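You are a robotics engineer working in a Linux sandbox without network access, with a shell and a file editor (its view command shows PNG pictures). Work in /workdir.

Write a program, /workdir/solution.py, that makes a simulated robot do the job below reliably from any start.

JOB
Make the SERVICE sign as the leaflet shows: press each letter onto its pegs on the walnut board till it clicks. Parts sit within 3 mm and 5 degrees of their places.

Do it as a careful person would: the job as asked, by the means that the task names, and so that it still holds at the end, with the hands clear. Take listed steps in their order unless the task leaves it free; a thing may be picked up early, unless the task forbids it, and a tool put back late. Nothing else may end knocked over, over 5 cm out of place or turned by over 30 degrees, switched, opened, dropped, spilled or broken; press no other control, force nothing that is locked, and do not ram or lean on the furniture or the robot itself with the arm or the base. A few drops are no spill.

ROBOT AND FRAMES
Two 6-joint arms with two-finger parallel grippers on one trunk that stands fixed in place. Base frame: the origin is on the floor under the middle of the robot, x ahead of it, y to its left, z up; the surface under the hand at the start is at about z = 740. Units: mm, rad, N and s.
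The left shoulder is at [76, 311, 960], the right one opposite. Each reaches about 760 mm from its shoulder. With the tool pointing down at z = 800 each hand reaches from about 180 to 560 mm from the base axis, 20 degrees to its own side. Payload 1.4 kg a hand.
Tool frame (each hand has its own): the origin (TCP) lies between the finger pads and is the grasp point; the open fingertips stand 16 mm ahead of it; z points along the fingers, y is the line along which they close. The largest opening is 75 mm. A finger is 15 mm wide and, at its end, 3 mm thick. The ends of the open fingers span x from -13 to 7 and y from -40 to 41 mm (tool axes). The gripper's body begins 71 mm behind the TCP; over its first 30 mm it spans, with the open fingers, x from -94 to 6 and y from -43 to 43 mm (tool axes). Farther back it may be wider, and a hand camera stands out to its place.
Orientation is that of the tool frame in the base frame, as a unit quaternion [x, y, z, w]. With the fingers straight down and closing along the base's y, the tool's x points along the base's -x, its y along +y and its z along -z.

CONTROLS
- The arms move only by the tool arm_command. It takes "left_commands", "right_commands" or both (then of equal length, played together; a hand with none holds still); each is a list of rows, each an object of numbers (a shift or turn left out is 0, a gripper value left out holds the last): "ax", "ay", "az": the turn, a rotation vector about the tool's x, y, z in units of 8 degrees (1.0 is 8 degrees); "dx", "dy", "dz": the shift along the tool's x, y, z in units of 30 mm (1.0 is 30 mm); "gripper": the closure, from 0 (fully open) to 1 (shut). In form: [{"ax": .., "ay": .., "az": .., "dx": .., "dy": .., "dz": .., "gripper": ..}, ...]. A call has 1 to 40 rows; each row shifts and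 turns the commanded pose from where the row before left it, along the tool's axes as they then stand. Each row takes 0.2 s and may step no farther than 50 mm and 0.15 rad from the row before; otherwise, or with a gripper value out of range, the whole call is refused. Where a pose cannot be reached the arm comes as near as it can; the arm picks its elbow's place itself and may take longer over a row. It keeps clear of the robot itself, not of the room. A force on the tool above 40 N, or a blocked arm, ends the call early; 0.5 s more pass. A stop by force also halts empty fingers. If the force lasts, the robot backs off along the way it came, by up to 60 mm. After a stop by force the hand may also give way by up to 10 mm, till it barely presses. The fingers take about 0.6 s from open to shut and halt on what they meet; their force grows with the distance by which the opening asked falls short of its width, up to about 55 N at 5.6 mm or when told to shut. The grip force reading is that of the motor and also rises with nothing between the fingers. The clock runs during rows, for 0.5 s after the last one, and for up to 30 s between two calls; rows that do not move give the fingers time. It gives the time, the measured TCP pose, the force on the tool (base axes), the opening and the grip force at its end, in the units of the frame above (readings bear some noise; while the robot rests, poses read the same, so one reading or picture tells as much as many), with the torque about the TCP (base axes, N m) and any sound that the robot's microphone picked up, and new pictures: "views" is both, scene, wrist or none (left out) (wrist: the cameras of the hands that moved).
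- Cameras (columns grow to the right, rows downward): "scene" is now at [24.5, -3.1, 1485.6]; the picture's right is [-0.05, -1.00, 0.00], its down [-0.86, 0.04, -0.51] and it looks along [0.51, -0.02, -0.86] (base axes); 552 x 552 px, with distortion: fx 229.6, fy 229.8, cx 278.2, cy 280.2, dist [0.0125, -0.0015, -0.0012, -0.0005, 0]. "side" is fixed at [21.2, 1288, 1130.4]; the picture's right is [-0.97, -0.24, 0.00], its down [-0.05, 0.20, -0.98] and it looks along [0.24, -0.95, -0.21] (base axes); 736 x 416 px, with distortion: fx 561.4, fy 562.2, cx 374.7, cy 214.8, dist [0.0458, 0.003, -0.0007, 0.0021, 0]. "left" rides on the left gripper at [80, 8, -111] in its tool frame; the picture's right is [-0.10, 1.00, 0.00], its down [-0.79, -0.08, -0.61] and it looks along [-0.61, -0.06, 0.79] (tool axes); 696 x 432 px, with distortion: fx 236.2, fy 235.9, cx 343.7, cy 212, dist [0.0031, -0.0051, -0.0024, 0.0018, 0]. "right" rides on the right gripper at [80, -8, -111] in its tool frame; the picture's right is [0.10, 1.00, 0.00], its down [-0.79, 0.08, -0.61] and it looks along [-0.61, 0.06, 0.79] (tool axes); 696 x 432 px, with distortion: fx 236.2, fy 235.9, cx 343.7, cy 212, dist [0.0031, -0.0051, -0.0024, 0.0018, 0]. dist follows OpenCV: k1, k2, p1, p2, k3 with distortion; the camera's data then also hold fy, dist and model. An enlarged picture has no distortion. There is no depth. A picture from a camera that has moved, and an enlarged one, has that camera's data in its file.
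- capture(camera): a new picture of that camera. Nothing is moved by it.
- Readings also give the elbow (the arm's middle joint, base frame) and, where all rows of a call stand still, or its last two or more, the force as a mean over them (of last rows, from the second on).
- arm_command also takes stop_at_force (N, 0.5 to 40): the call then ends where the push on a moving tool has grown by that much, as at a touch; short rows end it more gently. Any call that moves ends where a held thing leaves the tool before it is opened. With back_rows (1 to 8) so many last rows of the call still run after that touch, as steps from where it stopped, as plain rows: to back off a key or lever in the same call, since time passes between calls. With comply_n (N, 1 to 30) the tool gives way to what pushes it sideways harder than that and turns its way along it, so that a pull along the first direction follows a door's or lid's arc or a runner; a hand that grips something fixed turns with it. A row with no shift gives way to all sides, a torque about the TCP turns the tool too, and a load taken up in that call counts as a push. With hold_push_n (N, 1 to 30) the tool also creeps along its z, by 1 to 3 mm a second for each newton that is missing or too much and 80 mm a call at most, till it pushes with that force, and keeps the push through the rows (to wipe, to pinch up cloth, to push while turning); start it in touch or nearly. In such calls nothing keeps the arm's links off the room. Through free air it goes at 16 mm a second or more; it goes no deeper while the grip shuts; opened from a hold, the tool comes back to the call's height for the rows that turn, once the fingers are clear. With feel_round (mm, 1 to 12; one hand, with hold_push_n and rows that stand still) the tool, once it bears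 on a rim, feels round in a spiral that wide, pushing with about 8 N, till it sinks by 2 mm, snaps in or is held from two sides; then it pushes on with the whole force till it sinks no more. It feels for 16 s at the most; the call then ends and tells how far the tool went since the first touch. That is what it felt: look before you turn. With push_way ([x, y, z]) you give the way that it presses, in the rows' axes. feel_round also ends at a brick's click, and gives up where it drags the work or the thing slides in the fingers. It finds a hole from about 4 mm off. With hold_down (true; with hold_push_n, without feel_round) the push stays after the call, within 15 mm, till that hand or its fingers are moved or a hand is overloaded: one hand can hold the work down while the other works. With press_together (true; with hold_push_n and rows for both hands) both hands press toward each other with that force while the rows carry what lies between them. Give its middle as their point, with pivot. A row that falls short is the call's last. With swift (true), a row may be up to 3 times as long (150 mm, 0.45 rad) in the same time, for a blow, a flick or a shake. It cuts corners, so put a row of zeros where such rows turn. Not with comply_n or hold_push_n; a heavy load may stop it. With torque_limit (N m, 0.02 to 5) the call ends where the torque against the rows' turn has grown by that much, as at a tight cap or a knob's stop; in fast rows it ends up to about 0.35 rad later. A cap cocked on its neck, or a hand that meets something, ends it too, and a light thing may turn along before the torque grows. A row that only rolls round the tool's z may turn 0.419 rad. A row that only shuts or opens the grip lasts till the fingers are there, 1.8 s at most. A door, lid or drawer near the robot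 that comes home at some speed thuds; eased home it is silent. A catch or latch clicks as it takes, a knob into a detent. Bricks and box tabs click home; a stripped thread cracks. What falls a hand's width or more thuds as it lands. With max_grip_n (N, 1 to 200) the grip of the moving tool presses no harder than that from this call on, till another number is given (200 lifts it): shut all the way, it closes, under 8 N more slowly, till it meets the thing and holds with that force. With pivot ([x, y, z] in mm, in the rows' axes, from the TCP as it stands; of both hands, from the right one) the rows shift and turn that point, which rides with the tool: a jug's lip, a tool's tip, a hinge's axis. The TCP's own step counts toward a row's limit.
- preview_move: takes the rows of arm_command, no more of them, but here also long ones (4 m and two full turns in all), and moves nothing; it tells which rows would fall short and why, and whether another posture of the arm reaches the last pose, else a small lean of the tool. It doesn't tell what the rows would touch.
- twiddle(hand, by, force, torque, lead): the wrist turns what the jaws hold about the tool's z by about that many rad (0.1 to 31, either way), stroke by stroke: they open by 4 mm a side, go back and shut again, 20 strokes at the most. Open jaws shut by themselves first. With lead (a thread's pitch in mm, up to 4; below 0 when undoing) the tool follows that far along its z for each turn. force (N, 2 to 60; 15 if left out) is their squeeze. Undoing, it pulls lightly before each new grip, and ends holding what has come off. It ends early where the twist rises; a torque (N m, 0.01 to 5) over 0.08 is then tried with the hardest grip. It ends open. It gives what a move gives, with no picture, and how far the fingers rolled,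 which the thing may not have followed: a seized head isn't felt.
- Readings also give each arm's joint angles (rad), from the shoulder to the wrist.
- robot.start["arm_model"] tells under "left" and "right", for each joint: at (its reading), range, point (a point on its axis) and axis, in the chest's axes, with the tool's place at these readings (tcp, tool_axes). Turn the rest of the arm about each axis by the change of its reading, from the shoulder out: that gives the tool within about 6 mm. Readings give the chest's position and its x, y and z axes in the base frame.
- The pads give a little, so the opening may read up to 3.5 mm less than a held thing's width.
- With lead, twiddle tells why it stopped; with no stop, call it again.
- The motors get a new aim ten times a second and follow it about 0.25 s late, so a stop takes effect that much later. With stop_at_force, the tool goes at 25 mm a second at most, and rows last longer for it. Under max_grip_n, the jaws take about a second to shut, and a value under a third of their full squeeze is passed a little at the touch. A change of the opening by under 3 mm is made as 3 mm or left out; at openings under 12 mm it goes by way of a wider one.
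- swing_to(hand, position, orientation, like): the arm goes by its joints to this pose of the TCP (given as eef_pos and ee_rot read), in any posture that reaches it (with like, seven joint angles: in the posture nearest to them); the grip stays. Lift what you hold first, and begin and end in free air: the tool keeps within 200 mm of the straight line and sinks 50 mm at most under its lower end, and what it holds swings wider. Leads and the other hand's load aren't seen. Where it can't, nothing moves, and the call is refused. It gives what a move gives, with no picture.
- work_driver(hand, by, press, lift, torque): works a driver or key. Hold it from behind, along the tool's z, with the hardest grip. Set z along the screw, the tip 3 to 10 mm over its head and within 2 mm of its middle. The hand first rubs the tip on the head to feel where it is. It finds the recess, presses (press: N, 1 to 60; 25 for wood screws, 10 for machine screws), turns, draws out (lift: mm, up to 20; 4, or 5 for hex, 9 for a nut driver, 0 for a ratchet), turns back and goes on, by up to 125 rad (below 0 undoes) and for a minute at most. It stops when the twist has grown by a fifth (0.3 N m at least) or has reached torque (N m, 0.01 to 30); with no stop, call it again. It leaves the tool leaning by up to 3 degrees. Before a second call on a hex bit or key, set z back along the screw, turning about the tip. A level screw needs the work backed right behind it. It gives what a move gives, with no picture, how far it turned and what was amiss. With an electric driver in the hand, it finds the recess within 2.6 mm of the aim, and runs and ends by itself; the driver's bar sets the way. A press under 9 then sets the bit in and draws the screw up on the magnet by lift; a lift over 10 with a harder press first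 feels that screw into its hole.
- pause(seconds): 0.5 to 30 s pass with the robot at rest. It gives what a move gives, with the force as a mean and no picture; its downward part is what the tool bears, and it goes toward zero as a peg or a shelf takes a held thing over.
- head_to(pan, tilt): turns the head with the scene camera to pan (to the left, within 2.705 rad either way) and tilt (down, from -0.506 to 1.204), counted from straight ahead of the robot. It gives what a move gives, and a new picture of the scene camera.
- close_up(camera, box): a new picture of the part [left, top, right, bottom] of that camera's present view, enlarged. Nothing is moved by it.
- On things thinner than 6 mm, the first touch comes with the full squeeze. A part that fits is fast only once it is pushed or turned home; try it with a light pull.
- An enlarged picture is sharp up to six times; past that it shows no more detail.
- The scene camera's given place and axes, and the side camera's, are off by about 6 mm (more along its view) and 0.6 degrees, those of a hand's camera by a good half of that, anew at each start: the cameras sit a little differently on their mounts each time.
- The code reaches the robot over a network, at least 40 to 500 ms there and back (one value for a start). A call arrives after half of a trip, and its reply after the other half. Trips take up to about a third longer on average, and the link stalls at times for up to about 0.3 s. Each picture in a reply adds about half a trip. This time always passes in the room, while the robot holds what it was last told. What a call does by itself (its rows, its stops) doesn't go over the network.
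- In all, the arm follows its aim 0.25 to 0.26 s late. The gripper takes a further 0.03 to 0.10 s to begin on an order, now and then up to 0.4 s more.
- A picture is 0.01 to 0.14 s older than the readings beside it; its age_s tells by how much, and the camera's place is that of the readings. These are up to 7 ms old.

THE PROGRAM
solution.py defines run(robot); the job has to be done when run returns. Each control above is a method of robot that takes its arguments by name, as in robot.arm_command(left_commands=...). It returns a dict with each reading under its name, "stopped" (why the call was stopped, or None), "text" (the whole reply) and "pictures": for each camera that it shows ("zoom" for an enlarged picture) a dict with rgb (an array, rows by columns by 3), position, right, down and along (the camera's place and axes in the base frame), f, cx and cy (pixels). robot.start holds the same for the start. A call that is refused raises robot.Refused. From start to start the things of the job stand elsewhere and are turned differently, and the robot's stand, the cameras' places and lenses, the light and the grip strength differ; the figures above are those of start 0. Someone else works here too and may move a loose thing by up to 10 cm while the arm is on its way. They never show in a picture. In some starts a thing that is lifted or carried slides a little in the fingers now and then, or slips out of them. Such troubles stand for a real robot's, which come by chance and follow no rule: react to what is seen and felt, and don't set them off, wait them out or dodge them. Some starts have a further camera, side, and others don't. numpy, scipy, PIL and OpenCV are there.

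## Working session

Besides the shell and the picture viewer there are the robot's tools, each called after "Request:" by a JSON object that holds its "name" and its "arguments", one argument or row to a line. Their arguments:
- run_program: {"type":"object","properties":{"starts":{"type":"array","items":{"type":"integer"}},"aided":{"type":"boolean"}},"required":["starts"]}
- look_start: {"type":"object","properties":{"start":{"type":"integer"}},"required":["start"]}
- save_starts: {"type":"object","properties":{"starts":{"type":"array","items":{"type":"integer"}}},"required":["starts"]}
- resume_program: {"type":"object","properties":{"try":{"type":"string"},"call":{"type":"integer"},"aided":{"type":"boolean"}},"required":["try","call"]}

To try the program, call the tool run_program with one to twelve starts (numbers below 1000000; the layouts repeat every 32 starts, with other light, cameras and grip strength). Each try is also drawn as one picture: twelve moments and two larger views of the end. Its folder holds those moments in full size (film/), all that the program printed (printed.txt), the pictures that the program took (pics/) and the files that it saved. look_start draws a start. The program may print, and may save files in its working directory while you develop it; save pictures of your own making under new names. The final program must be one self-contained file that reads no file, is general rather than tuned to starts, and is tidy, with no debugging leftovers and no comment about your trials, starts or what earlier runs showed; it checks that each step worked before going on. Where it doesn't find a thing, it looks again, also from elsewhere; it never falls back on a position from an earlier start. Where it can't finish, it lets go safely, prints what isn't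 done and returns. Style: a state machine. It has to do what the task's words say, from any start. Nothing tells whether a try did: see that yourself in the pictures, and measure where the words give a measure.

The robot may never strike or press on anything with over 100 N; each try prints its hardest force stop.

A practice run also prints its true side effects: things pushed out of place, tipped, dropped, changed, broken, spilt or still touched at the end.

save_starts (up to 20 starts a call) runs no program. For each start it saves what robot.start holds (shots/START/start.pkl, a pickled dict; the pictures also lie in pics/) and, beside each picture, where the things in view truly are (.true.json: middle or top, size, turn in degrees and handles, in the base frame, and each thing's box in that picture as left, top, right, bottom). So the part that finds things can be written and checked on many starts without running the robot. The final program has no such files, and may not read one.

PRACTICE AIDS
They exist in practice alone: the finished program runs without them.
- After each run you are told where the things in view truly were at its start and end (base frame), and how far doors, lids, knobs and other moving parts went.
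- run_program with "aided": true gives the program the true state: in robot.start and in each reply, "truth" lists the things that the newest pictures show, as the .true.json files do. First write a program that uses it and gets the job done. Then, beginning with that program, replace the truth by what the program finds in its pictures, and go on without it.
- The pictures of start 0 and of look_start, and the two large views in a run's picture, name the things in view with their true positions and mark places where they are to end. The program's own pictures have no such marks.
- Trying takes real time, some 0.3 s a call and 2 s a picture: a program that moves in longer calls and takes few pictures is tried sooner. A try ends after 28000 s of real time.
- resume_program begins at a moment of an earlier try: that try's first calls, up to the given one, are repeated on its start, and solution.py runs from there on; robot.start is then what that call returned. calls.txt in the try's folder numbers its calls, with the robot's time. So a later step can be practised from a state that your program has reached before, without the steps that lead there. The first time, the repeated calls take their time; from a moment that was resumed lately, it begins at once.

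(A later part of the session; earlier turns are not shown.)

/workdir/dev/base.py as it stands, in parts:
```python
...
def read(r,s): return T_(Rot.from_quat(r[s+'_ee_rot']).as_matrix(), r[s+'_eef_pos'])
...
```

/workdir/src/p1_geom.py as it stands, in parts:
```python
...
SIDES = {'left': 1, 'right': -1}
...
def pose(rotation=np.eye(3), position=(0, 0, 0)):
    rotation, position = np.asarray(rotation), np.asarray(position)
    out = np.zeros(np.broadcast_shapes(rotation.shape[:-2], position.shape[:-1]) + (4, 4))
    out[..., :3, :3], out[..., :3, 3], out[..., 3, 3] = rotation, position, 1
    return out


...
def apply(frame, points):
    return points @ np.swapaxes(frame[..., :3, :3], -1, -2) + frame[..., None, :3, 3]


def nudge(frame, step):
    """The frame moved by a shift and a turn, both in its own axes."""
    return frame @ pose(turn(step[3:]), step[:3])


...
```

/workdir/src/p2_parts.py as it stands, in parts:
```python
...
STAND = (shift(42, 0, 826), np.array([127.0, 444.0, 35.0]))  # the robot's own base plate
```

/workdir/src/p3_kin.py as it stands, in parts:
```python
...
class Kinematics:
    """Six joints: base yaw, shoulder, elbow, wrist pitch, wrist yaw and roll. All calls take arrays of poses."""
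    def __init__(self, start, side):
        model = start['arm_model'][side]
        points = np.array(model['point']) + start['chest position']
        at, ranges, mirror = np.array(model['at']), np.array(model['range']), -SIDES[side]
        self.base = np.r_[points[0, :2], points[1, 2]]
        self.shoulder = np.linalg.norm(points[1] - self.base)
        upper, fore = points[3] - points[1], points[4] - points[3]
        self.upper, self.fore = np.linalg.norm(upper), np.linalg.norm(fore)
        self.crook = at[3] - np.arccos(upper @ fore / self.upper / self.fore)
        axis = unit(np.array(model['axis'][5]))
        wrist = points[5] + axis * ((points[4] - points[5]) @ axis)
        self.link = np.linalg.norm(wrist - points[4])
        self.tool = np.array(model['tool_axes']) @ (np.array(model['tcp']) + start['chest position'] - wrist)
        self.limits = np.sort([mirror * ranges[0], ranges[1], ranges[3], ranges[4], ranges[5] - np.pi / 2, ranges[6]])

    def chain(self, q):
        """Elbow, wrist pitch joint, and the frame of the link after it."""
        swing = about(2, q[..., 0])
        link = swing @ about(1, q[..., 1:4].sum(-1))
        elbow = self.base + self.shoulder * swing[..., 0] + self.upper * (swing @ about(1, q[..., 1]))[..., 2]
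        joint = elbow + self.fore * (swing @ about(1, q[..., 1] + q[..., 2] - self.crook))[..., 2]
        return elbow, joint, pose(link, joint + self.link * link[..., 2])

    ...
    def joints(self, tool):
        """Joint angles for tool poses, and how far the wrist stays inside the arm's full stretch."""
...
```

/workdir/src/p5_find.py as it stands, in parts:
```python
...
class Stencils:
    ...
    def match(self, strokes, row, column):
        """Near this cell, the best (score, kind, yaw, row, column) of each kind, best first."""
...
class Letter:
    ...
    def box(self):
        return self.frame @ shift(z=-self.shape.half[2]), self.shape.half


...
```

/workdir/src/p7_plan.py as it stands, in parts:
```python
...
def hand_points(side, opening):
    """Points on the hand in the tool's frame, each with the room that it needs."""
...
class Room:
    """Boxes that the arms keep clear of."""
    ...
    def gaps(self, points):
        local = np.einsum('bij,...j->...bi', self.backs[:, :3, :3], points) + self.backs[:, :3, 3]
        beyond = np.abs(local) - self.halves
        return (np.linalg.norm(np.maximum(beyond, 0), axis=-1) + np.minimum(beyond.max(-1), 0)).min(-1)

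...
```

```bash
cd /workdir; cat src/p8_job.py
```

```text
# ---------------------------------------------------------------- the job

def note(*a):
    pass


class Job:
    """The state machine. Each state does one step, checks it and returns the next state."""
    FLAT = np.r_[1e3, 1e3, 0.3, 0.003, 0.003, 10]
    MOST_SETBACKS, MOST_PICKS = 25, 45

    def __init__(self, robot):
        self.robot = robot
        self.arms = [Arm(robot, side) for side in SIDES]
        self.board = self.scene_mount = self.spots = None
        self.fixtures, self.letters, self.filled = [STAND], [], []
        self.place = self.letter = self.leg = self.held = self.pitches = None
        self.calibrated, self.setbacks, self.picks = False, 0, 0

    def step(self, state):
        try:
            return state()
        except (Setback, self.robot.Refused) as trouble:
            print(f'{state.__name__}: {trouble}')
            self.setbacks += 1
            return self.recover if self.setbacks < self.MOST_SETBACKS else None

    # -- what the states share

    @property
    def arm(self):
        return self.leg.hold.arm

    @property
    def goal(self):
        return self.board @ seat(self.place)

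    def room(self, without=None):
        letters = [letter for letter in self.letters if letter is not without]
        letters += [Letter(PLACES[i][0], self.board @ seat(i)) for i in self.filled]
        return Room(self.fixtures + [letter.box for letter in letters])

    def over_board(self, letter):
        return (np.abs(apply(inverse(self.board), letter.middle[None])[0, :2]) < BOARD_HALF[:2]).all()

    def travel(self, arm, target, opening=None):
        """Move a hand through free air, with the letter if it holds one."""
        carrying = self.held is not None and arm is self.arm
        load = apply(self.held, self.letter.shape.corners) if carrying else np.zeros((0, 3))
        room = self.room(self.letter if carrying else None)
        path, spare = free_path(arm, room, target, max(opening or 0, arm.opening), load)
        note('travel', arm.side, target[:3, 3], len(path), round(spare, 1))
        arm.follow(arm.reading_for(path), opening)
        arm.settle(target, 4, 2)

    def park(self, arms):
        for arm in arms:
            if distance(arm.tool, arm.home)[0] > 40:
                self.travel(arm, arm.home, OPEN)

    def sight_board(self, arm, view, slack):
        """Measure the board in a hand camera's picture, which tells where that hand truly is."""
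        result = track_board(view, inverse(view.pose) @ self.board, self.filled, slack)
        note('board', round(result.share, 2), offset(self.board, view.pose @ result.frame) * DEG)
        if result.share < 0.5:
            return False
        arm.learn(result, self.board, np.r_[[0.05] * 3, [1e-4] * 3])
        view.pose = arm.tool @ arm.mount
        return True

    def picture_round(self, frame):
        """A close-up of the letter at this frame; on the board, with a good stretch of that too."""
        if not self.over_board(Letter(self.letter.kind, frame)):
            return self.arm.picture(apply(frame, self.letter.shape.corners), 26)
        along = (inverse(self.board) @ frame)[0, 3]
        stretch = apply(self.board, lattice((along - 75, along + 75), (-60, 60)).reshape(-1, 3))
        return self.arm.picture(np.vstack([apply(frame, self.letter.shape.corners), stretch]), 6)

    def sight_letter(self, slack):
        """Measure the letter, which should lie within slack (mm) of where it is believed to.
        Returns the picture, or None if it is not there."""
        arm, letter = self.arm, self.letter
        view = self.picture_round(letter.frame)
        steps = grid_steps((slack, 2), (slack, 2), (slack / 3, slack / 3), yaw=(0.15, 0.05))
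        fits = {}
        for kind in (kind for kind in SHAPES if kind[-1] == letter.kind[-1]):
            guess = inverse(view.pose) @ letter.frame @ shift(z=SHAPES[kind].thickness - letter.shape.thickness)
            result = track_letter(view, guess, SHAPES[kind], steps, (20, 20, slack / 3, 0.04, 0.04, 0.3))
            fits[kind] = result.share, STENCILS.likeness(view, result.frame, kind), result
            note('letter', kind, round(result.share, 2), round(fits[kind][1], 2), offset(letter.frame, view.pose @ result.frame) * DEG)
        kind = max(fits, key=lambda kind: sum(fits[kind][:2]))
        share, likeness, result = fits[kind]
        if share < 0.62 or likeness < 0.6:
            return None
        letter.kind, letter.frame = kind, view.pose @ result.frame
        flat = level(letter.frame, TABLE_Z + letter.shape.thickness)
        if tilt_of(letter.frame) < 0.1 and abs(letter.middle[2] - flat[2, 3]) < 12:
            letter.frame = level(arm.learn(result, flat, self.FLAT), flat[2, 3])
            view.pose = arm.tool @ arm.mount
        elif self.over_board(letter):
            view.hide(apply(result.frame, letter.shape.corners))
            self.sight_board(arm, view, 8)
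            letter.frame = view.pose @ result.frame
        return view

    def sight_held(self):
        """Measure how the letter sits in the fingers. Returns the picture, with the letter masked."""
        arm, shape = self.arm, self.letter.shape
        if abs(arm.opening - self.leg.hold.grip.width) > 5:
            raise Setback(f'the {self.letter.kind} is not between the fingers as it should be')
        view = self.picture_round(arm.tool @ self.held)
        expected = inverse(arm.mount) @ self.held
        for steps in (grid_steps((3, 1), (4, 1), (6, 2), yaw=(0.06, 0.03)),
                      grid_steps((4, 2), (12, 2), (12, 3), roll=(0.4, 0.08), yaw=(0.1, 0.1))):
            result = track_letter(view, expected, shape, steps, (5, 8, 8, 0.2, 0.1, 0.1))
            note('held', round(result.share, 2), offset(expected, result.frame) * DEG)
            if result.share > 0.7:
                self.held = arm.mount @ result.frame
                view.hide(apply(result.frame, shape.corners))
                return view
        raise Setback(f'the {self.letter.kind} is not seen in the fingers')

    def sight_both(self, slack):
        """Measure the held letter against the board, in one picture."""
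        if not self.sight_board(self.arm, self.sight_held(), slack):
            raise Setback('the board is not seen under the letter')
        note('  letter vs home', offset(self.goal, self.arm.tool @ self.held) * DEG)

    def stages(self, letter):
        """Frames at which the letter could be set down, and a cost for each."""
        spots = self.spots + (0, 0, TABLE_Z + letter.shape.thickness)
        gaps = self.room(letter).gaps(spots - (0, 0, 5))
        spots, gaps = spots[gaps > 56], gaps[gaps > 56]
        far = np.linalg.norm(spots - (letter.middle + self.goal[:3, 3]) / 2, axis=1)
        costs = 0.5 * np.exp((56 - gaps) / 20) + far / 2500 + 0.4 * np.exp((250 - spots[:, 0]) / 30)
        yaws = radians(np.arange(0, 360, 22.5))
        return pose(about(2, yaws), spots[:, None]).reshape(-1, 4, 4), np.repeat(costs, len(yaws))

    def grounded(self, tool):
        """This pose of the tool, at the height where the held letter or a fingertip meets the table."""
        letter = apply(tool @ self.held, self.letter.shape.corners)
        fingers = apply(tool, np.vstack(finger_corners(self.arm.opening)))
        return raised(tool, TABLE_Z - min(letter[:, 2].min(), fingers[:, 2].min() - 1))

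    def let_go(self, opening, height):
        self.arm.grip(opening)
        self.held = None
        self.arm.move(raised(self.arm.tool, height), stride=12)

    # -- states

    def survey(self):
        self.park(self.arms)
        whole = View(self.robot.head_to(pan=0.0, tilt=1.05)['pictures']['scene'])
        corners = whole.pixels(apply(inverse(whole.pose), lattice([170, 830], [-660, 660]).reshape(-1, 3) + (0, 0, TABLE_Z)))
        low, high = corners.min(0), corners.max(0)
        size = max(high[1] - low[1], (high[0] - low[0] + 80) / 3)
        views = [whole]
        for left in np.linspace(low[0], high[0] - size, 3):
            top = (low[1] + high[1] - size) / 2
            box = np.clip([left, top, left + size, top + size], 0, np.tile(whole.size, 2))
            views.append(View(self.robot.close_up(camera='scene', box=box.astype(int).tolist())['pictures']['zoom']))
        area = (150, -720), (1000, 720)
        if self.board is None:
            rough = find_board(Chart(views, *area, BOARD_Z))
            view = views[2]
            result = track_board(view, inverse(view.pose) @ rough, [], 24)
            seen = view.pose @ result.frame
            upright = view.pose.copy()
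            upright[:3, :3] = level(seen, 0)[:3, :3] @ result.frame[:3, :3].T
            ray = (upright @ result.frame)[:3, 3] - upright[:3, 3]
            upright[:3, 3] += ray * (BOARD_Z - upright[2, 3] - ray[2]) / ray[2]
            self.scene_mount = inverse(view.pose) @ upright
            self.board = level(upright @ result.frame, BOARD_Z)
            self.fixtures.append((self.board @ shift(z=-BOARD_HALF[2]), BOARD_HALF))
            self.fixtures += [(self.board @ shift(end * (BOARD_HALF[0] + 12)), np.array([24, 22, 9])) for end in (-1, 1)]
        for view in views:
            view.pose = view.pose @ self.scene_mount
        found = find_letters(Chart(views, *area, TABLE_Z + 19), (8, 8, 1.5, 0.01, 0.01, 0.2))
        self.letters = [Letter(one.kind, level(one.frame, TABLE_Z + one.shape.thickness)) for one in found]
        self.letters = [one for one in self.letters if not self.over_board(one)]
        chart = Chart(views, *area, TABLE_Z)
        if self.spots is None:
            leaflet = find_leaflet(chart)
            self.fixtures += [leaflet] if leaflet else []
        bare = np.uint8(find_table(chart))
        for letter in self.letters:
            cv2.circle(bare, tuple(int(v) for v in chart.cell(letter.middle)[::-1]), int(66 / chart.CELL), 1, -1)
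        grid = lattice(np.arange(250, 660, 30.0), np.arange(-570, 571, 30.0)).reshape(-1, 3)
        self.spots = grid[cv2.distanceTransform(bare, cv2.DIST_L2, 5)[chart.cell(grid)] * chart.CELL > 60]
        note('survey', self.board[:3, 3], [(one.kind, one.middle[:2].round().tolist()) for one in self.letters])
        return self.choose if self.calibrated else self.calibrate

    def calibrate(self):
        """Let each hand look at its fingers and, from three sides, at the board."""
        for arm in self.arms:
            side = SIDES[arm.side]
            slack = 30
            for x, y, heading, pitch in ((340, 230, -15, 0), (330, 90, 30, 15), (420, 170, -70, 5)):
                lean = about(2, radians(side * heading)) @ about(1, -radians(pitch)) @ DOWN
                target = pose(lean, (self.board[0, 3] - 435 + x, side * y, BOARD_Z + 110))
                if arm.joints_for(target)[1] < 5:
                    continue
                self.travel(arm, target, OPEN)
                if slack == 30:
                    note('fingers', arm.find_fingers(), arm.mount[:3, 3])
                if self.sight_board(arm, arm.picture(), slack):
                    slack = 12
            note('errors', np.degrees(arm.errors[:6]), arm.errors[6:9], np.degrees(arm.errors[9:12]))
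            self.park([arm])
        self.calibrated = True
        return self.choose

    def choose(self):
        if len(self.filled) == len(PLACES) or self.picks >= self.MOST_PICKS:
            return self.finish
        self.place = len(self.filled)
        plans = []
        for letter in self.letters:
            if letter.kind[-1] == PLACES[self.place][0]:
                goal = None if letter.turned else self.goal
                plans.append((*Planner(self.arms, self.room(letter), letter, goal).first_leg(*self.stages(letter)), letter))
        if not plans or not any(plan[0] for plan in plans):
            note('NO PLAN', len(plans))
            return self.finish
        self.leg, cost, self.letter = min(plans, key=lambda plan: plan[1])
        self.picks += 1
        hold = self.leg.hold
        note('PLAN', self.letter.kind, self.letter.middle[:2], round(cost, 2), hold.arm.side, hold.grip.degrees, hold.flipped, hold.pitch,
             None if self.leg.stage is None else (self.leg.stage[:2, 3], round(np.degrees(yaw_of(self.leg.stage)))))
        return self.approach

    def approach(self):
        """Bring the hand over the letter and see how it lies."""
        arm, letter, hold = self.arm, self.letter, self.leg.hold
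        kind, turned = letter.kind, letter.turned
        self.park([other for other in self.arms if other is not arm])
        self.travel(arm, raised(letter.frame @ hold.tool, HOVER), OPEN)
        view = self.sight_letter(24)
        if view is None:
            raise Setback(f'the {kind} is not where it was')
        seen = inverse(view.pose) @ letter.frame
        if letter.kind == 'I':
            letter.face_down = shows_holes(view, seen, 0, 0)
        if (kind, turned) != (letter.kind, letter.turned):
            return self.choose
        self.pitches = None
        if letter.turned and self.leg.stage is None:
            near = np.sign(inverse(seen)[0, 3]) * letter.shape.half[0]
            towards = letter.face_down or shows_holes(view, seen, near, -letter.shape.half[2])
            self.pitches = TURN_OVER if towards else TURN_OVER[::-1]
            hold.tool = hold.grip.tool(letter.shape.thickness, hold.flipped, self.pitches[0])
            self.travel(arm, raised(letter.frame @ hold.tool, 30))
        return self.grasp

    def grasp(self):
        arm, letter, hold = self.arm, self.letter, self.leg.hold
        over = letter.shape.thickness - FLOOR + 7
        arm.move(raised(letter.frame @ hold.tool, over), hold.grip.opening)
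        arm.settle(raised(letter.frame @ hold.tool, over), 2)
        if self.sight_letter(6) is None:
            raise Setback(f'the {letter.kind} is not under the fingers')
        target = letter.frame @ hold.tool
        arm.settle(raised(target, over - 2), 0.8 if hold.grip.gap < 5 or hold.grip.tight else 2, 6)
        if arm.sink(target, 1.0, stride=3 if hold.grip.tight else 5) > 5:
            raise Setback(f'the fingers do not get down beside the {letter.kind}')
        self.held = inverse(arm.tool) @ letter.frame
        self.held[1, 3] = inverse(hold.tool)[1, 3]
        arm.grip(0)
        note('shut', arm.opening, arm.reply[arm.side + '_grasp_force'], offset(target, arm.tool) * DEG)
        if abs(arm.opening - hold.grip.width) > 5:
            self.let_go(hold.grip.opening, HOVER)
            raise Setback(f'the fingers did not close on the {letter.kind}')
        if self.pitches:
            return self.turn_over
        arm.move(raised(target, HOVER))
        return self.align if self.leg.stage is None else self.set_down

    def turn_over(self):
        """Tip the I, held by its ends, most of a quarter turn, and let it settle on its next side."""
        arm, letter = self.arm, self.letter
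        start, middle = raised(arm.tool, 12), shift(*(self.held @ shift(z=-letter.shape.half[2]))[:3, 3])
        angles = radians(self.pitches[0] - self.pitches[1]) * eased(18)
        tools = start @ middle @ pose(about(1, angles)) @ inverse(middle)
        arm.move(start)
        arm.follow(arm.reading_for(tools))
        target = self.grounded(tools[-1])
        arm.settle(raised(target, 7), 2)
        arm.sink(raised(target, -1), 1.0, 2)
        note('turned', arm.opening, offset(target, arm.tool) * DEG)
        letter.kind, letter.face_down = 'lying I' if letter.kind == 'I' else 'I', False
        letter.frame = pose(letter.frame[:3, :3], (*(arm.tool @ middle)[:2, 3], TABLE_Z + letter.shape.thickness))
        self.let_go(OPEN, HOVER)
        return self.choose

    def set_down(self):
        """Set the letter on the table, for a better hold or for the other hand."""
        arm, letter, hold, stage = self.arm, self.letter, self.leg.hold, self.leg.stage
        self.travel(arm, raised(stage @ hold.tool, HOVER))
        self.sight_held()
        target = self.grounded(stage @ hold.tool)
        arm.move(raised(target, 9))
        if arm.sink(raised(target, -3), 1.0, 2) > 11:
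            raise Setback(f'something lies where the {letter.kind} was to be set down')
        letter.frame = level(arm.tool @ self.held, stage[2, 3])
        self.let_go(hold.grip.opening, HOVER)
        return self.choose

    def align(self):
        """Carry the letter over its place and line it up just above the pegs."""
        self.travel(self.arm, raised(self.goal @ inverse(self.held), 36))
        self.sight_both(10)
        return self.insert

    def insert(self):
        """Lower the letter onto its pegs."""
        arm = self.arm
        arm.snapped = False
        for attempt in range(4):
            arm.move(raised(self.goal @ inverse(self.held), 14), stride=10)
            arm.settle(raised(self.goal @ inverse(self.held), 13), 1.5)
            self.sight_both(6)
            arm.settle(raised(self.goal @ inverse(self.held), 11), 0.8)
            if arm.sink(self.goal @ inverse(self.held), CATCH + 1, 5) < 4.2:
                self.letter.frame = raised(self.goal, CATCH)
                self.let_go(self.leg.hold.grip.width + 9, 32)
                return self.inspect
        raise Setback(f'the {self.letter.kind} does not go onto its pegs')

    def inspect(self):
        """See whether the letter is on its pegs, and whether it is home."""
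        if self.sight_letter(6) is None:
            raise Setback(f'the {self.letter.kind} is not on the board')
        step = offset(self.goal, self.letter.frame)
        note('INSPECT', self.letter.kind, step * DEG, self.arm.snapped)
        if np.hypot(*step[:2]) > 2.5 or step[2] > CATCH + 2.5 or np.linalg.norm(step[3:]) > 0.07:
            return self.choose
        if not self.arm.snapped:
            return self.press
        self.letters.remove(self.letter)
        self.filled.append(self.place)
        return self.choose

    def press(self):
        """Press the letter with the fingertips till it clicks."""
        arm, view_from = self.arm, self.arm.tool
        target, tip, opening = press_pose(arm, self.room(), raised(self.goal, CATCH), self.letter.kind)
        note('press pose', np.degrees(np.arccos(-target[2, 2])), distance(arm.tool, target))
        self.travel(arm, raised(target, 16), opening)
        arm.move(raised(target, 6), stride=10)
        arm.sink(raised(target, -2), 1.0, 2)
        arm.press(tip)
        arm.move(raised(target, 18), stride=12)
        self.travel(arm, view_from, OPEN)
        if not arm.snapped:
            note('NO SNAP')
            arm.snapped = True
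        return self.inspect

    def recover(self):
        """After a setback: get the hand clear and look at the table again."""
        if self.leg is not None:
            arm = self.arm
            if self.held is not None and arm.opening > 5:
                note('HOLDING')
                return None
            self.held = None
            arm.move(raised(arm.tool, max(TABLE_Z + 75 - arm.tool[2, 3], 0)), stride=12)
        return self.survey

    def finish(self):
        self.park(self.arms)
        return None


def run(robot):
    job = Job(robot)
    state = job.survey
    while state:
        state = job.step(state)
```

```bash
cd /workdir; cat dev/t_log.py dev/lib.py dev/t_x4.py dev/t_survey.py dev/test_survey.py dev/jlog.py dev/mont.py
```

```text
import pickle, time, traceback, io
DEG=np.r_[1,1,1,57.3,57.3,57.3]
np.set_printoptions(precision=2,suppress=True,linewidth=200)
NC=[0]; T0=[0]; RESUME=None; RESUME_STATE=None; BASE={}
def note(*a): print(f'[{NC[0]} {T0[0]:.0f}s]',*a)
class Spy:
    def __init__(s,r): s.r=r; s.start=r.start; s.Refused=r.Refused; s.log=[]
    def __getattr__(s,n):
        def f(**k):
            out=getattr(s.r,n)(**k); NC[0]+=1; T0[0]=out.get('t',T0[0])
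            s.log.append((NC[0],n,k,{a:b for a,b in out.items() if a!='pictures'},{c:{a:b for a,b in p.items() if a!='rgb'} for c,p in out.get('pictures',{}).items()}))
            if n=='arm_command':
                extra=[l for l in out['text'].split('\n') if l.strip() and not l.startswith(('left_','right_','t:','chest','head','left joints','right joints'))]
                if out['stopped'] or extra: note('   >>',out['stopped'],extra)
            return out
        return f
class _P(pickle.Pickler):
    def persistent_id(s,o):
        if isinstance(o,Spy): return 'robot'
        if isinstance(o,type) and o.__name__ in globals() and globals()[o.__name__] is o and o.__module__==Job.__module__: return 'cls:'+('JOB' if issubclass(o,Job) else o.__name__)
        if isinstance(o,np.ndarray) and o.size>100000: return 'big'
        if isinstance(o,dict) and 'pictures' in o: return ('reply',{a:b for a,b in o.items() if a!='pictures'})
def _load(path,spy):
    class U(pickle.Unpickler):
        def persistent_load(s,i):
            if i=='robot': return spy
            if i=='big': return None
            if isinstance(i,tuple): return i[1]
            return globals()[i[4:]]
    return U(open(path,'rb')).load()
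def run(robot):
    spy=Spy(robot)
    if RESUME:
        job,name,NC[0]=_load(RESUME,spy); fresh=JOB.__new__(JOB)
        for k,v in BASE.items(): job.__dict__.setdefault(k,v)
        state=getattr(job,RESUME_STATE or name)
    else:
        job=JOB(spy); state=job.first if hasattr(job,'first') else job.survey
    try:
        while state:
            f=open(f'ck_{NC[0]}_{state.__name__}.pkl','wb'); _P(f).dump((job,state.__name__,NC[0])); f.close()
            state=job.step(state) if hasattr(job,'step') else state()
    except Exception: print(traceback.format_exc())
    pickle.dump(spy.log,open('log.pkl','wb'))
    print('\n'*1500)
JOB=Job
import glob,pickle,time,sys
for f in sorted(glob.glob('/workdir/src/p*.py')): exec(compile(open(f).read(),f,'exec'))
np.set_printoptions(precision=2,suppress=True,linewidth=200)
import os
from PIL import Image
DEG=np.r_[1,1,1,57.3,57.3,57.3]
def pictures(run):
    """call number -> picture dict"""
    L=pickle.load(open(f'/workdir/runs/{run}/log.pkl','rb'))
    files=[f for f in sorted(glob.glob(f'/workdir/runs/{run}/pics/*.png'),key=lambda f:int(os.path.basename(f).split('_')[0])) if not os.path.basename(f).startswith('000_')]
    items=[(n,p) for n,_,_,_,ps in L for p in ps.values()]
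    return {n:dict(p,file=f) for (n,p),f in zip(items[::-1],files[::-1])}
def view_of(p): return View(dict(p,rgb=np.array(Image.open(p['file']).convert('RGB'))))
def draw(view,frame,edges,im=None,col=(0,0,255)):
    im=np.ascontiguousarray(view.rgb[...,::-1].astype(np.uint8)) if im is None else im
    for u,v in view.pixels(apply(frame,edges.points)): cv2.circle(im,(int(u*16),int(v*16)),16,col,-1,cv2.LINE_AA,4)
    return im
class JOB(Job):
    def first(self):
        self.park(self.arms); out=[]
        rng=np.random.default_rng(int(abs(self.robot.start['left_eef_pos'][0])*10))
        room=Room([STAND])
        for arm in self.arms:
            self.travel(arm,pose(DOWN,(400,200*SIDES[arm.side],900)))
            n=0
            while n<220:
                T=pose(about(2,rng.uniform(-np.pi,np.pi))@about(1,-radians(rng.uniform(-30,48)))@DOWN,(rng.uniform(180,400),rng.uniform(-600,600),760))
                Ts=np.array([raised(T,h) for h in (90,60,30,0)])
                if arm.joints_for(Ts)[1].min()<4: continue
                c=room.clearance(arm,Ts,75)
                if c.min()>45 or c.max()<-30: continue
                n+=1
                seq=[pose(T[:3,:3],(420,T[1,3],900))]+list(Ts)
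                rows=[dict(zip(('dx','dy','dz','ax','ay','az'),np.r_[offset(a,b)[:3]/30,np.degrees(offset(a,b)[3:])/8].tolist())) for a,b in zip([arm.aim]+seq,seq)]
                r=self.robot.preview_move(**{arm.side+'_commands':rows})
                out.append((arm.side,Ts,r['text'],{k:v for k,v in r.items() if k not in('pictures','text')}))
            self.park([arm])
        pickle.dump(out,open('probe.pkl','wb'))
        print(out[0][2:],out[1][2])
import pickle
def reading(r,s): return pose(Rotation.from_quat(r[s+'_ee_rot']).as_matrix(), r[s+'_eef_pos'])
def run(robot):
    rows={}
    for s,sg in SIDES.items():
        K=Kinematics(robot.start,s); A=reading(robot.start,s)
        q0=K.joints(A)[0]; q1=K.joints(pose(about(2,sg*1.3)@DOWN,(120,sg*520,1000)))[0]
        rows[s+'_commands']=[]
        for T in K.forward(q0+np.linspace(0,1,21)[1:,None]*(q1-q0)):
            d=offset(A,T); A=T
            rows[s+'_commands'].append(dict(zip(('dx','dy','dz','ax','ay','az'),map(float,np.r_[d[:3]/30,np.degrees(d[3:])/8]))))
    r=robot.arm_command(**rows)
    r=robot.head_to(pan=0,tilt=1.05)
    P=[r['pictures']['scene']]; v=View(P[0]); C=inverse(v.pose)
    px=v.pixels(apply(C,lattice([170,830],[-660,660]).reshape(-1,3)+(0,0,TABLE_Z)))
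    lo,hi=px.min(0),px.max(0); size=max(hi[1]-lo[1],(hi[0]-lo[0]+80)/3)
    for x in np.linspace(lo[0],hi[0]-size,3):
        top=(lo[1]+hi[1]-size)/2
        P.append(robot.close_up(camera='scene',box=[int(np.clip(a,0,552)) for a in (x,top,x+size,top+size)])['pictures']['zoom'])
    pickle.dump(P,open('survey.pkl','wb'))
exec(open('dev/lib.py').read())
import json
for st in range(12):
    D=pickle.load(open(f'runs/012_start{st}/survey.pkl','rb'))
    if st==0: print(type(D),len(D),[type(d) for d in D] if isinstance(D,(list,tuple)) else D.keys())
    break
exec(open('dev/lib.py').read())
def jlog(run):
    L=pickle.load(open(f'runs/{run}/log.pkl','rb')); s=pickle.load(open(f'shots/{int(run.split("start")[1])%32}/start.pkl','rb'))
    rd=lambda r,k:pose(Rotation.from_quat(r[k+'_ee_rot']).as_matrix(),r[k+'_eef_pos'])
    aim={k:rd(s,k) for k in SIDES}; K={k:Kinematics(s,k) for k in SIDES}; out=[]
    for n,name,kw,r,_ in L:
        if name!='arm_command': continue
        k='left' if 'left_commands' in kw else 'right'
        for row in kw[k+'_commands']: aim[k]=nudge(aim[k],np.r_[[row[a]*30 for a in ('dx','dy','dz')],[radians(row[a]*8) for a in ('ax','ay','az')]])
        out.append((n,k,K[k].joints(aim[k])[0],K[k].joints(rd(r,k))[0],r,len(kw[k+'_commands']),K[k]))
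        if r['stopped']: aim[k]=rd(r,k)
    return out
if __name__=='__main__':
    np.set_printoptions(precision=1,formatter={'float':lambda x:f'{x:6.1f}'})
    prev=None
    for n,k,qa,q,r,rows,_ in jlog(sys.argv[1]):
        if int(sys.argv[2])<=n<=int(sys.argv[3]) and prev is not None: print(n,rows,'dAim',(qa-prev[0])*1e3,'dq',(q-prev[1])*1e3,'aim-q',(qa-q)*1e3)
        prev=qa,q
import sys,cv2,numpy as np,glob
def mont(files,out,cols=2,scale=1.0,gain=1.0,label=True):
    ims=[]
    for f in files:
        im=cv2.imread(f)
        if scale!=1: im=cv2.resize(im,None,fx=scale,fy=scale,interpolation=cv2.INTER_AREA if scale<1 else cv2.INTER_CUBIC)
        im=np.clip(im*gain,0,255).astype(np.uint8)
        if label: cv2.putText(im,f.split('/')[-1][:-4],(4,14),0,0.45,(0,255,255),1)
        ims.append(im)
    h=max(i.shape[0] for i in ims);w=max(i.shape[1] for i in ims)
    rows=(len(ims)+cols-1)//cols
    M=np.zeros((rows*h,cols*w,3),np.uint8)
    for k,im in enumerate(ims):
        M[k//cols*h:k//cols*h+im.shape[0],k%cols*w:k%cols*w+im.shape[1]]=im
    cv2.imwrite(out,M)
if __name__=='__main__':
    out,cols,scale=sys.argv[1],int(sys.argv[2]),float(sys.argv[3])
    mont(sys.argv[4:],out,cols,scale)
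```

View /workdir/start0/pics/000_scene.png

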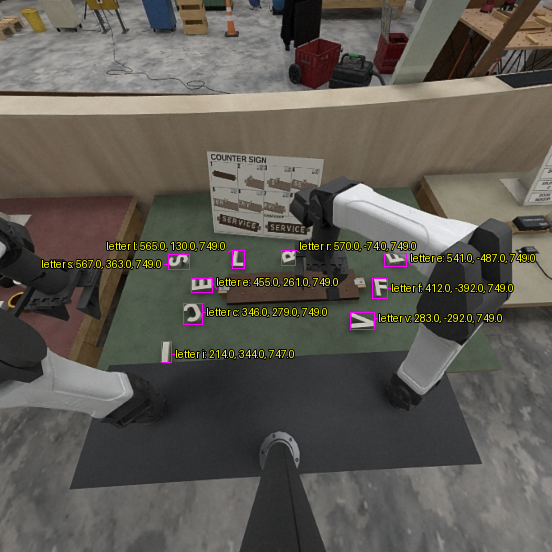

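View /workdir/start0/pics/000_side.png

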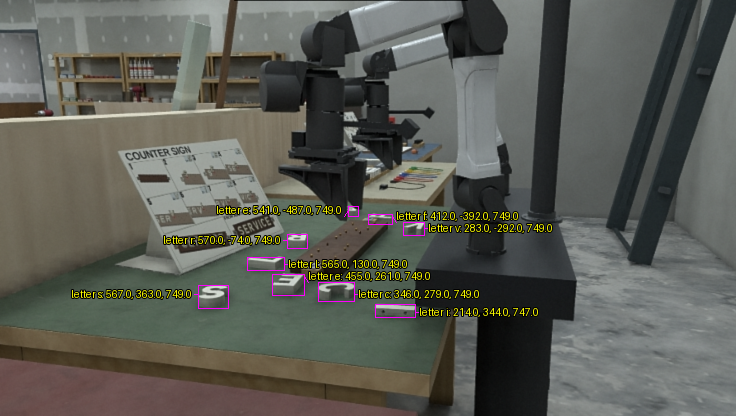

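```bash
cd /workdir; cat > dev/probe.py <<'E'
exec(open('dev/lib.py').read())
import re,collections
D=[]
for st in (9,4):
    s=pickle.load(open(f'shots/{st}/start.pkl','rb'))
    print(st,s['chest position'],s['arm_model']['left']['point'][:2])
    for side,Ts,text,d in pickle.load(open(f'runs/019_start{st}/probe.pkl','rb')):
        D.append((st,side,Ts,text))
print(collections.Counter(re.sub(r'[-\d.]+','#',t)[:170] for *_,t in D).most_common(25))
E
python3 dev/probe.py
```

```text
9 [-0.0, -0.0, 959.9] [[60.0, 300.0, -40.9], [77.4, 309.8, 0.0]]
4 [-0.1, 0.1, 959.9] [[60.0, 300.0, -40.9], [76.7, 288.9, 0.0]]
[('every row is in reach', 340), ("right hand would fall short: row #, #, # (row #: the arm would meet the robot's body; short by # mm and # rad; no clear posture reaches the last pose from here; it does w", 46), ("left hand would fall short: row #, #, # (row #: the arm would meet the robot's body; short by # mm and # rad; no clear posture reaches the last pose from here; it does wi", 43), ("left hand would fall short: row #, #, #, # (row #: the arm would meet the robot's body; short by # mm and # rad; no clear posture reaches the last pose from here)", 36), ('right hand would fall short: row #, # (row #: joint # at its end (# is at the shoulder); short by # mm and # rad; another posture of the arm reaches the last pose)', 35), ('left hand would fall short: row #, # (row #: joint # at its end (# is at the shoulder); short by # mm and # rad; another posture of the arm reaches the last pose)', 30), ("left hand would fall short: row # (row #: the arm would meet the robot's body; short by # mm and # rad; no clear posture reaches the last pose from here; it does with the", 28), ('right hand would fall short: row #, #, #, #, # (row #: joint # at its end (# is at the shoulder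); short by # mm and # rad; no clear posture reaches the last pose from her', 28), ('left hand would fall short: row #, #, #, #, # (row #: joint # at its end (# is at the shoulder); short by # mm and # rad; no clear posture reaches the last pose from here', 27), ("right hand would fall short: row #, #, #, # (row #: the arm would meet the robot's body; short by # mm and # rad; no clear posture reaches the last pose from here)", 25), ("right hand would fall short: row #, #, #, # (row #: the arm would meet the robot's body; short by # mm and # rad; no clear posture reaches the last pose from here; it doe", 24), ("left hand would fall short: row #, # (row #: the arm would meet the robot's body; short by # mm and # rad; no clear posture reaches the last pose from here; it does with ", 23), ("right hand would fall short: row #, # (row #: the arm would meet the robot's body; short by # mm and # rad; no clear posture reaches the last pose from here; it does with", 23), ("left hand would fall short: row #, #, #, # (row #: the arm would meet the robot's body; short by # mm and # rad; no clear posture reaches the last pose from here; it does", 22), ("right hand would fall short: row # (row #: the arm would meet the robot's body; short by # mm and # rad; no clear posture reaches the last pose from here; it does with th", 20), ('right hand would fall short: row # (row #: joint # at its end (# is at the shoulder); short by # mm and # rad; another posture of the arm reaches the last pose)', 16), ('left hand would fall short: row # (row #: joint # at its end (# is at the shoulder); short by # mm and # rad; another posture of the arm reaches the last pose)', 15), ("left hand would fall short: row #, #, # (row #: the arm would meet the robot's body; short by # mm and # rad; no clear posture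 reaches the last pose from here)", 12), ("right hand would fall short: row #, #, # (row #: the arm would meet the robot's body; short by # mm and # rad; no clear posture reaches the last pose from here)", 10), ('left hand would fall short: row #, #, # (row #: joint # at its end (# is at the shoulder); short by # mm and # rad; no clear posture reaches the last pose from here; it d', 8), ('right hand would fall short: row #, #, #, # (row #: joint # at its end (# is at the shoulder); short by # mm and # rad; no clear posture reaches the last pose from here; ', 8), ('right hand would fall short: row #, #, # (row #: joint # at its end (# is at the shoulder); short by # mm and # rad; no clear posture reaches the last pose from here; it ', 8), ("right hand would fall short: row #, #, #, #, # (row #: the arm can't take that pose from this posture; short by # mm and # rad; no clear posture reaches the last pose fro", 6), ('left hand would fall short: row #, #, #, # (row #: joint # at its end (# is at the shoulder); short by # mm and # rad; no clear posture reaches the last pose from here; i', 5), ("left hand would fall short: row #, #, # (row #: the arm would meet the robot's body; short by # mm and # rad; another posture of the arm reaches the last pose)", 4)]
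```

```bash
cd /workdir; cat > dev/probe.py <<'E'
exec(open('dev/lib.py').read())
import re,collections
D=[]
for st in (9,4):
    s=pickle.load(open(f'shots/{st}/start.pkl','rb'))
    K={k:Kinematics(s,k) for k in SIDES}
    for side,Ts,text,d in pickle.load(open(f'runs/019_start{st}/probe.pkl','rb')):
        if text.startswith('every'): rows=[]
        else:
            m=re.match(r'\w+ hand would fall short: row ([\d, ]+) \(row (\d): ([^;]*);',text)
            rows=[int(v) for v in m.group(1).split(',')]
            if "meet" not in m.group(3) or 1 in rows: continue
        for i,T in enumerate(Ts):
            bad=(i+2) in rows
            if bad and (i+2)!=rows[0]: continue
            D.append((st,side,T,bad,K[side].joints(T)[0],K[side]))
print(len(D),sum(d[3] for d in D))
if __name__=='__main__':
    room=Room([STAND])
    out=[]
    for st,side,T,bad,q,k in D:
        pts,needs=hand_points(side,75)
        g=room.gaps(apply(T,pts))
        elbow,joint,link=k.chain(q)
        wrist=apply(link,np.array([(0,0,0),(-50,0,-10),(-100,0,0)]))
        gw=room.gaps(np.vstack([wrist,joint,(joint+elbow)/2]))
        out.append((bad,g[:32].min(),g[32:56].min(),g[56:].min(),*gw,*T[:3,3],np.degrees(q[2]),np.degrees(q[1])))
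    out=np.array(out)
    np.set_printoptions(precision=0,suppress=True,linewidth=200)
    m=np.minimum(np.minimum(out[:,1]-2,np.minimum(out[:,2],out[:,3])-6),out[:,4:9].min(1)-48)
    for lo in range(-30,70,5):
        sel=(m>=lo)&(m<lo+5); print(lo,sel.sum(),out[sel,0].sum())
    b=out[(out[:,0]>0)&(m>12)]; print(b[np.argsort(-m[(out[:,0]>0)&(m>12)])][:60])
E
python3 dev/probe.py
```

```text
2038 322
-30 22 22.0
-25 44 43.0
-20 54 49.0
-15 75 57.0
-10 119 55.0
-5 128 36.0
0 172 20.0
5 146 4.0
10 141 3.0
15 128 2.0
20 116 0.0
25 143 0.0
30 143 0.0
35 167 3.0
40 124 0.0
45 86 1.0
50 52 2.0
55 40 0.0
60 25 0.0
65 23 0.0
[[   1.   53.   65.   72.  177.  216.  248.  241.  293.  234.  257.  850.  147.  -15.]
 [   1.   53.   69.   85.  184.  223.  254.  248.  296.  231.  302.  850.  143.   -9.]
 [   1.   57.   60.   52.  168.  210.  244.  229.  282.  243. -288.  850.  155.  -26.]
 [   1.   41.   53.   59.  169.  207.  236.  233.  290.  233.  218.  850.  151.  -19.]
 [   1.   40.   51.   54.  166.  207.  239.  229.  282.  234.  268.  850.  155.  -27.]
 [   1.   37.   56.   76.  176.  215.  246.  241.  293.  227. -293.  850.  148.  -16.]
 [   1.   22.   44.   56.  162.  199.  227.  230.  276.  211.  337.  850.  158.  -32.]
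 [   1.   18.   48.   73.  170.  207.  236.  238.  290.  216. -304.  850.  151.  -21.]
 [   1.   16.   40.   43.  158.  195.  221.  224.  278.  219.  407.  850.  157.  -28.]]
```

```bash
cd /workdir; cat > dev/probe2.py <<'E'
__name__='x'
exec(open('dev/probe.py').read())
from scipy.optimize import minimize
D=[d for d in D if not(d[2][2,3]>840 and np.degrees(d[4][2])>140)]
T=np.array([d[2] for d in D]); bad=np.array([d[3] for d in D]); sg=np.array([SIDES[d[1]] for d in D])
link=np.array([d[5].chain(d[4])[2] for d in D])
def gaps(P,box):
    b=np.abs(P-box[0][:3,3])-box[1]
    return np.linalg.norm(np.maximum(b,0),axis=-1)+np.minimum(b.max(-1),0)
PL,_=hand_points('left',75); PR,_=hand_points('right',75)
P=np.where(sg[:,None,None]>0,apply(T,PL),apply(T,PR))
G=gaps(P,STAND)
W=gaps(apply(link,np.array([(0,0,0),(-50,0,-10),(-100,0,0)])),STAND)
groups={'fing':range(32),'b1':range(32,36),'b2':range(36,40),'b3':range(40,44),'b4':range(44,48),'b5':range(48,52),'b6':range(52,56),'c1':range(56,59),'c2':range(59,62),'c3':range(62,65),'c4':range(65,68)}
F=np.c_[np.array([G[:,list(v)].min(1) for v in groups.values()]).T,W]
names=list(groups)+['w0','w1','w2']
# largest radius of each group that no free pose violates (2nd percentile)
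for n,f in zip(names,F.T): print(n,np.sort(f[~bad])[[0,2,5,10]].round(1))
r=np.array([np.sort(f[~bad])[1] for f in F.T])
m=(F-r).min(1); who=(F-r).argmin(1)
for lo in range(-30,40,3):
    sel=(m>=lo)&(m<lo+3); print(lo,sel.sum(),bad[sel].sum(),collections.Counter(names[w] for w in who[sel&bad]))
E
python3 dev/probe2.py
```

```text
2038 322
fing [-5.6 -4.7 -3.6 -3. ]
b1 [ 3.4  5.6  8.1 10.5]
b2 [ 5.6  8.7 10.3 11.3]
b3 [4.7 5.4 5.8 7.4]
b4 [ 6.2  9.  15.3 20.4]
b5 [-18.3   1.    3.9   7.5]
b6 [ 2.   9.9 13.2 22.3]
c1 [-10.8  -3.2   0.2   3.1]
c2 [-6.7 -5.5 -5.  -3.3]
c3 [-11.2  -9.1  -6.8  -6. ]
c4 [-6.5 -4.7 -2.4  0.6]
w0 [56.8 63.8 66.8 71. ]
w1 [ 87.3 102.1 105.6 113.2]
w2 [118.2 121.7 126.4 133.2]
-30 1 1 Counter({'w2': 1})
-27 6 6 Counter({'c2': 5, 'b2': 1})
-24 10 10 Counter({'c2': 7, 'fing': 2, 'w2': 1})
-21 14 14 Counter({'c2': 8, 'fing': 2, 'b2': 2, 'b1': 2})
-18 15 15 Counter({'c2': 7, 'fing': 4, 'b2': 3, 'c3': 1})
-15 18 17 Counter({'c2': 8, 'b2': 3, 'b1': 2, 'fing': 2, 'c3': 2})
-12 21 21 Counter({'fing': 8, 'c2': 4, 'b1': 3, 'c3': 2, 'w2': 2, 'b2': 2})
-9 31 31 Counter({'fing': 12, 'c2': 8, 'b2': 8, 'b3': 1, 'c3': 1, 'c4': 1})
-6 40 38 Counter({'c2': 10, 'fing': 10, 'c3': 7, 'b2': 6, 'b3': 3, 'b1': 1, 'c4': 1})
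-3 48 42 Counter({'fing': 16, 'c2': 9, 'b2': 5, 'b3': 5, 'b1': 4, 'w2': 2, 'c3': 1})
0 91 36 Counter({'b2': 9, 'fing': 8, 'c2': 8, 'b3': 6, 'b1': 3, 'b4': 1, 'c3': 1})
3 64 12 Counter({'fing': 4, 'b3': 4, 'c2': 3, 'c3': 1})
6 63 3 Counter({'b3': 2, 'c4': 1})
9 56 0 Counter()
12 84 0 Counter()
15 76 0 Counter()
18 68 0 Counter()
21 71 0 Counter()
24 67 0 Counter()
27 61 0 Counter()
30 65 0 Counter()
33 84 0 Counter()
36 68 0 Counter()
39 89 0 Counter()
```

```bash
cd /workdir; cat > /tmp/a.py <<'E'
exec(open('dev/lib.py').read())
L=pickle.load(open('runs/018_start9/log.pkl','rb')); s=pickle.load(open('shots/9/start.pkl','rb'))
rd=lambda r,k:pose(Rotation.from_quat(r[k+'_ee_rot']).as_matrix(),r[k+'_eef_pos'])
aim={k:rd(s,k) for k in SIDES}; room=Room([STAND])
first=None
for n,name,kw,r,_ in L:
    if name!='arm_command': continue
    k='left' if 'left_commands' in kw else 'right'
    for row in kw[k+'_commands']: aim[k]=nudge(aim[k],np.r_[[row[a]*30 for a in ('dx','dy','dz')],[radians(row[a]*8) for a in ('ax','ay','az')]])
    P,_=hand_points(k,r[k+'_opening'])
    g=room.gaps(apply(rd(r,k),P)); ga=room.gaps(apply(aim[k],P))
    if g.min()<25 or ga.min()<25:
        ex=[l for l in r['text'].split('\n') if l.strip() and not l.startswith(('left_','right_','t:','chest','head','left joints','right joints'))]
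        print(n,k,rd(r,k)[:3,3],g.min().round(),g.argmin(),'aim',ga.min().round(),r[k+'_contact_force'],r['stopped'],[e[:110] for e in ex])
        first=first or n
        if n>first+22: break
    if r['stopped'] or 'out of reach' in r['text']: aim[k]=rd(r,k)
E
python3 /tmp/a.py; tail -c 1500 runs/018_start9/printed.txt | head -c 100; grep -n "PLAN" runs/018_start9/printed.txt
```

```text
117 right [ 291.9 -233.1  780.1] 16.0 62 aim 15.0 [1.3, -0.1, 0.2] None []
119 right [ 289.4 -232.9  775.6] 11.0 62 aim 11.0 [0.5, 0.2, 0.6] None []
120 right [ 289.7 -233.1  771.7] 8.0 62 aim 7.0 [0.1, 0.0, 0.1] None []
121 right [ 290.2 -233.5  766.6] 3.0 62 aim 2.0 [-0.7, -0.5, 1.0] None []
122 right [ 290.9 -232.9  762.2] -0.0 62 aim -1.0 [0.3, 0.5, 1.3] None []
123 right [ 291.2 -233.1  757.8] -0.0 62 aim -1.0 [0.8, 0.2, 0.6] None []
124 right [ 290.8 -233.6  756.8] -1.0 62 aim -1.0 [1.4, 0.3, 1.0] None []
134 right [ 310.5 -241.6  781.1] 25.0 62 aim 23.0 [0.3, 0.0, 0.9] None []
136 right [ 309.8 -241.8  776.2] 22.0 62 aim 20.0 [0.1, 0.7, -0.3] None []
137 right [ 309.6 -242.1  770.7] 19.0 62 aim 19.0 [-0.7, -1.0, 0.4] None []
138 right [ 308.1 -241.1  765.2] 18.0 62 aim 19.0 [-0.8, 0.1, 0.3] None []
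139 right [ 312.1 -240.9  761.1] 20.0 62 aim 20.0 [0.2, -0.1, 1.0] None []
140 right [ 310.4 -241.2  759. ] 19.0 62 aim 18.0 [0.5, 0.2, -0.3] None []




































































































22:[22 56s] PLAN S [319.02 206.33] 1.0 left 32 True 0 None
28:[30 70s] PLAN S [356.82 282.03] 1.15 left 32 False -12 None
67:[72 125s] PLAN E [503.54 351.65] 1.01 left 0 True 0 None
107:[113 173s] PLAN R [ 288.68 -234.16] 1.05 right 0 True 10 None
122:[131 202s] PLAN R [ 308.71 -241.58] 1.05 right 0 True 10 None
163:[171 249s] PLAN V [ 524.24 -503.98] 1.3 right 14.7 True 10 None
204:[213 300s] PLAN lying I [444.39 252.89] 3.76 left 0 True 0 (array([490., 330.]), -67)
224:[236 342s] PLAN lying I [491.77 329.76] 2.64 left 90 False 20 None
245:[259 374s] PLAN I [494.7  326.62] 2.27 left 0 True 0 (array([280.,  90.]), -112)
264:[281 405s] PLAN lying I [286.52 101.33] 2.61 left 90 True 20 None
```

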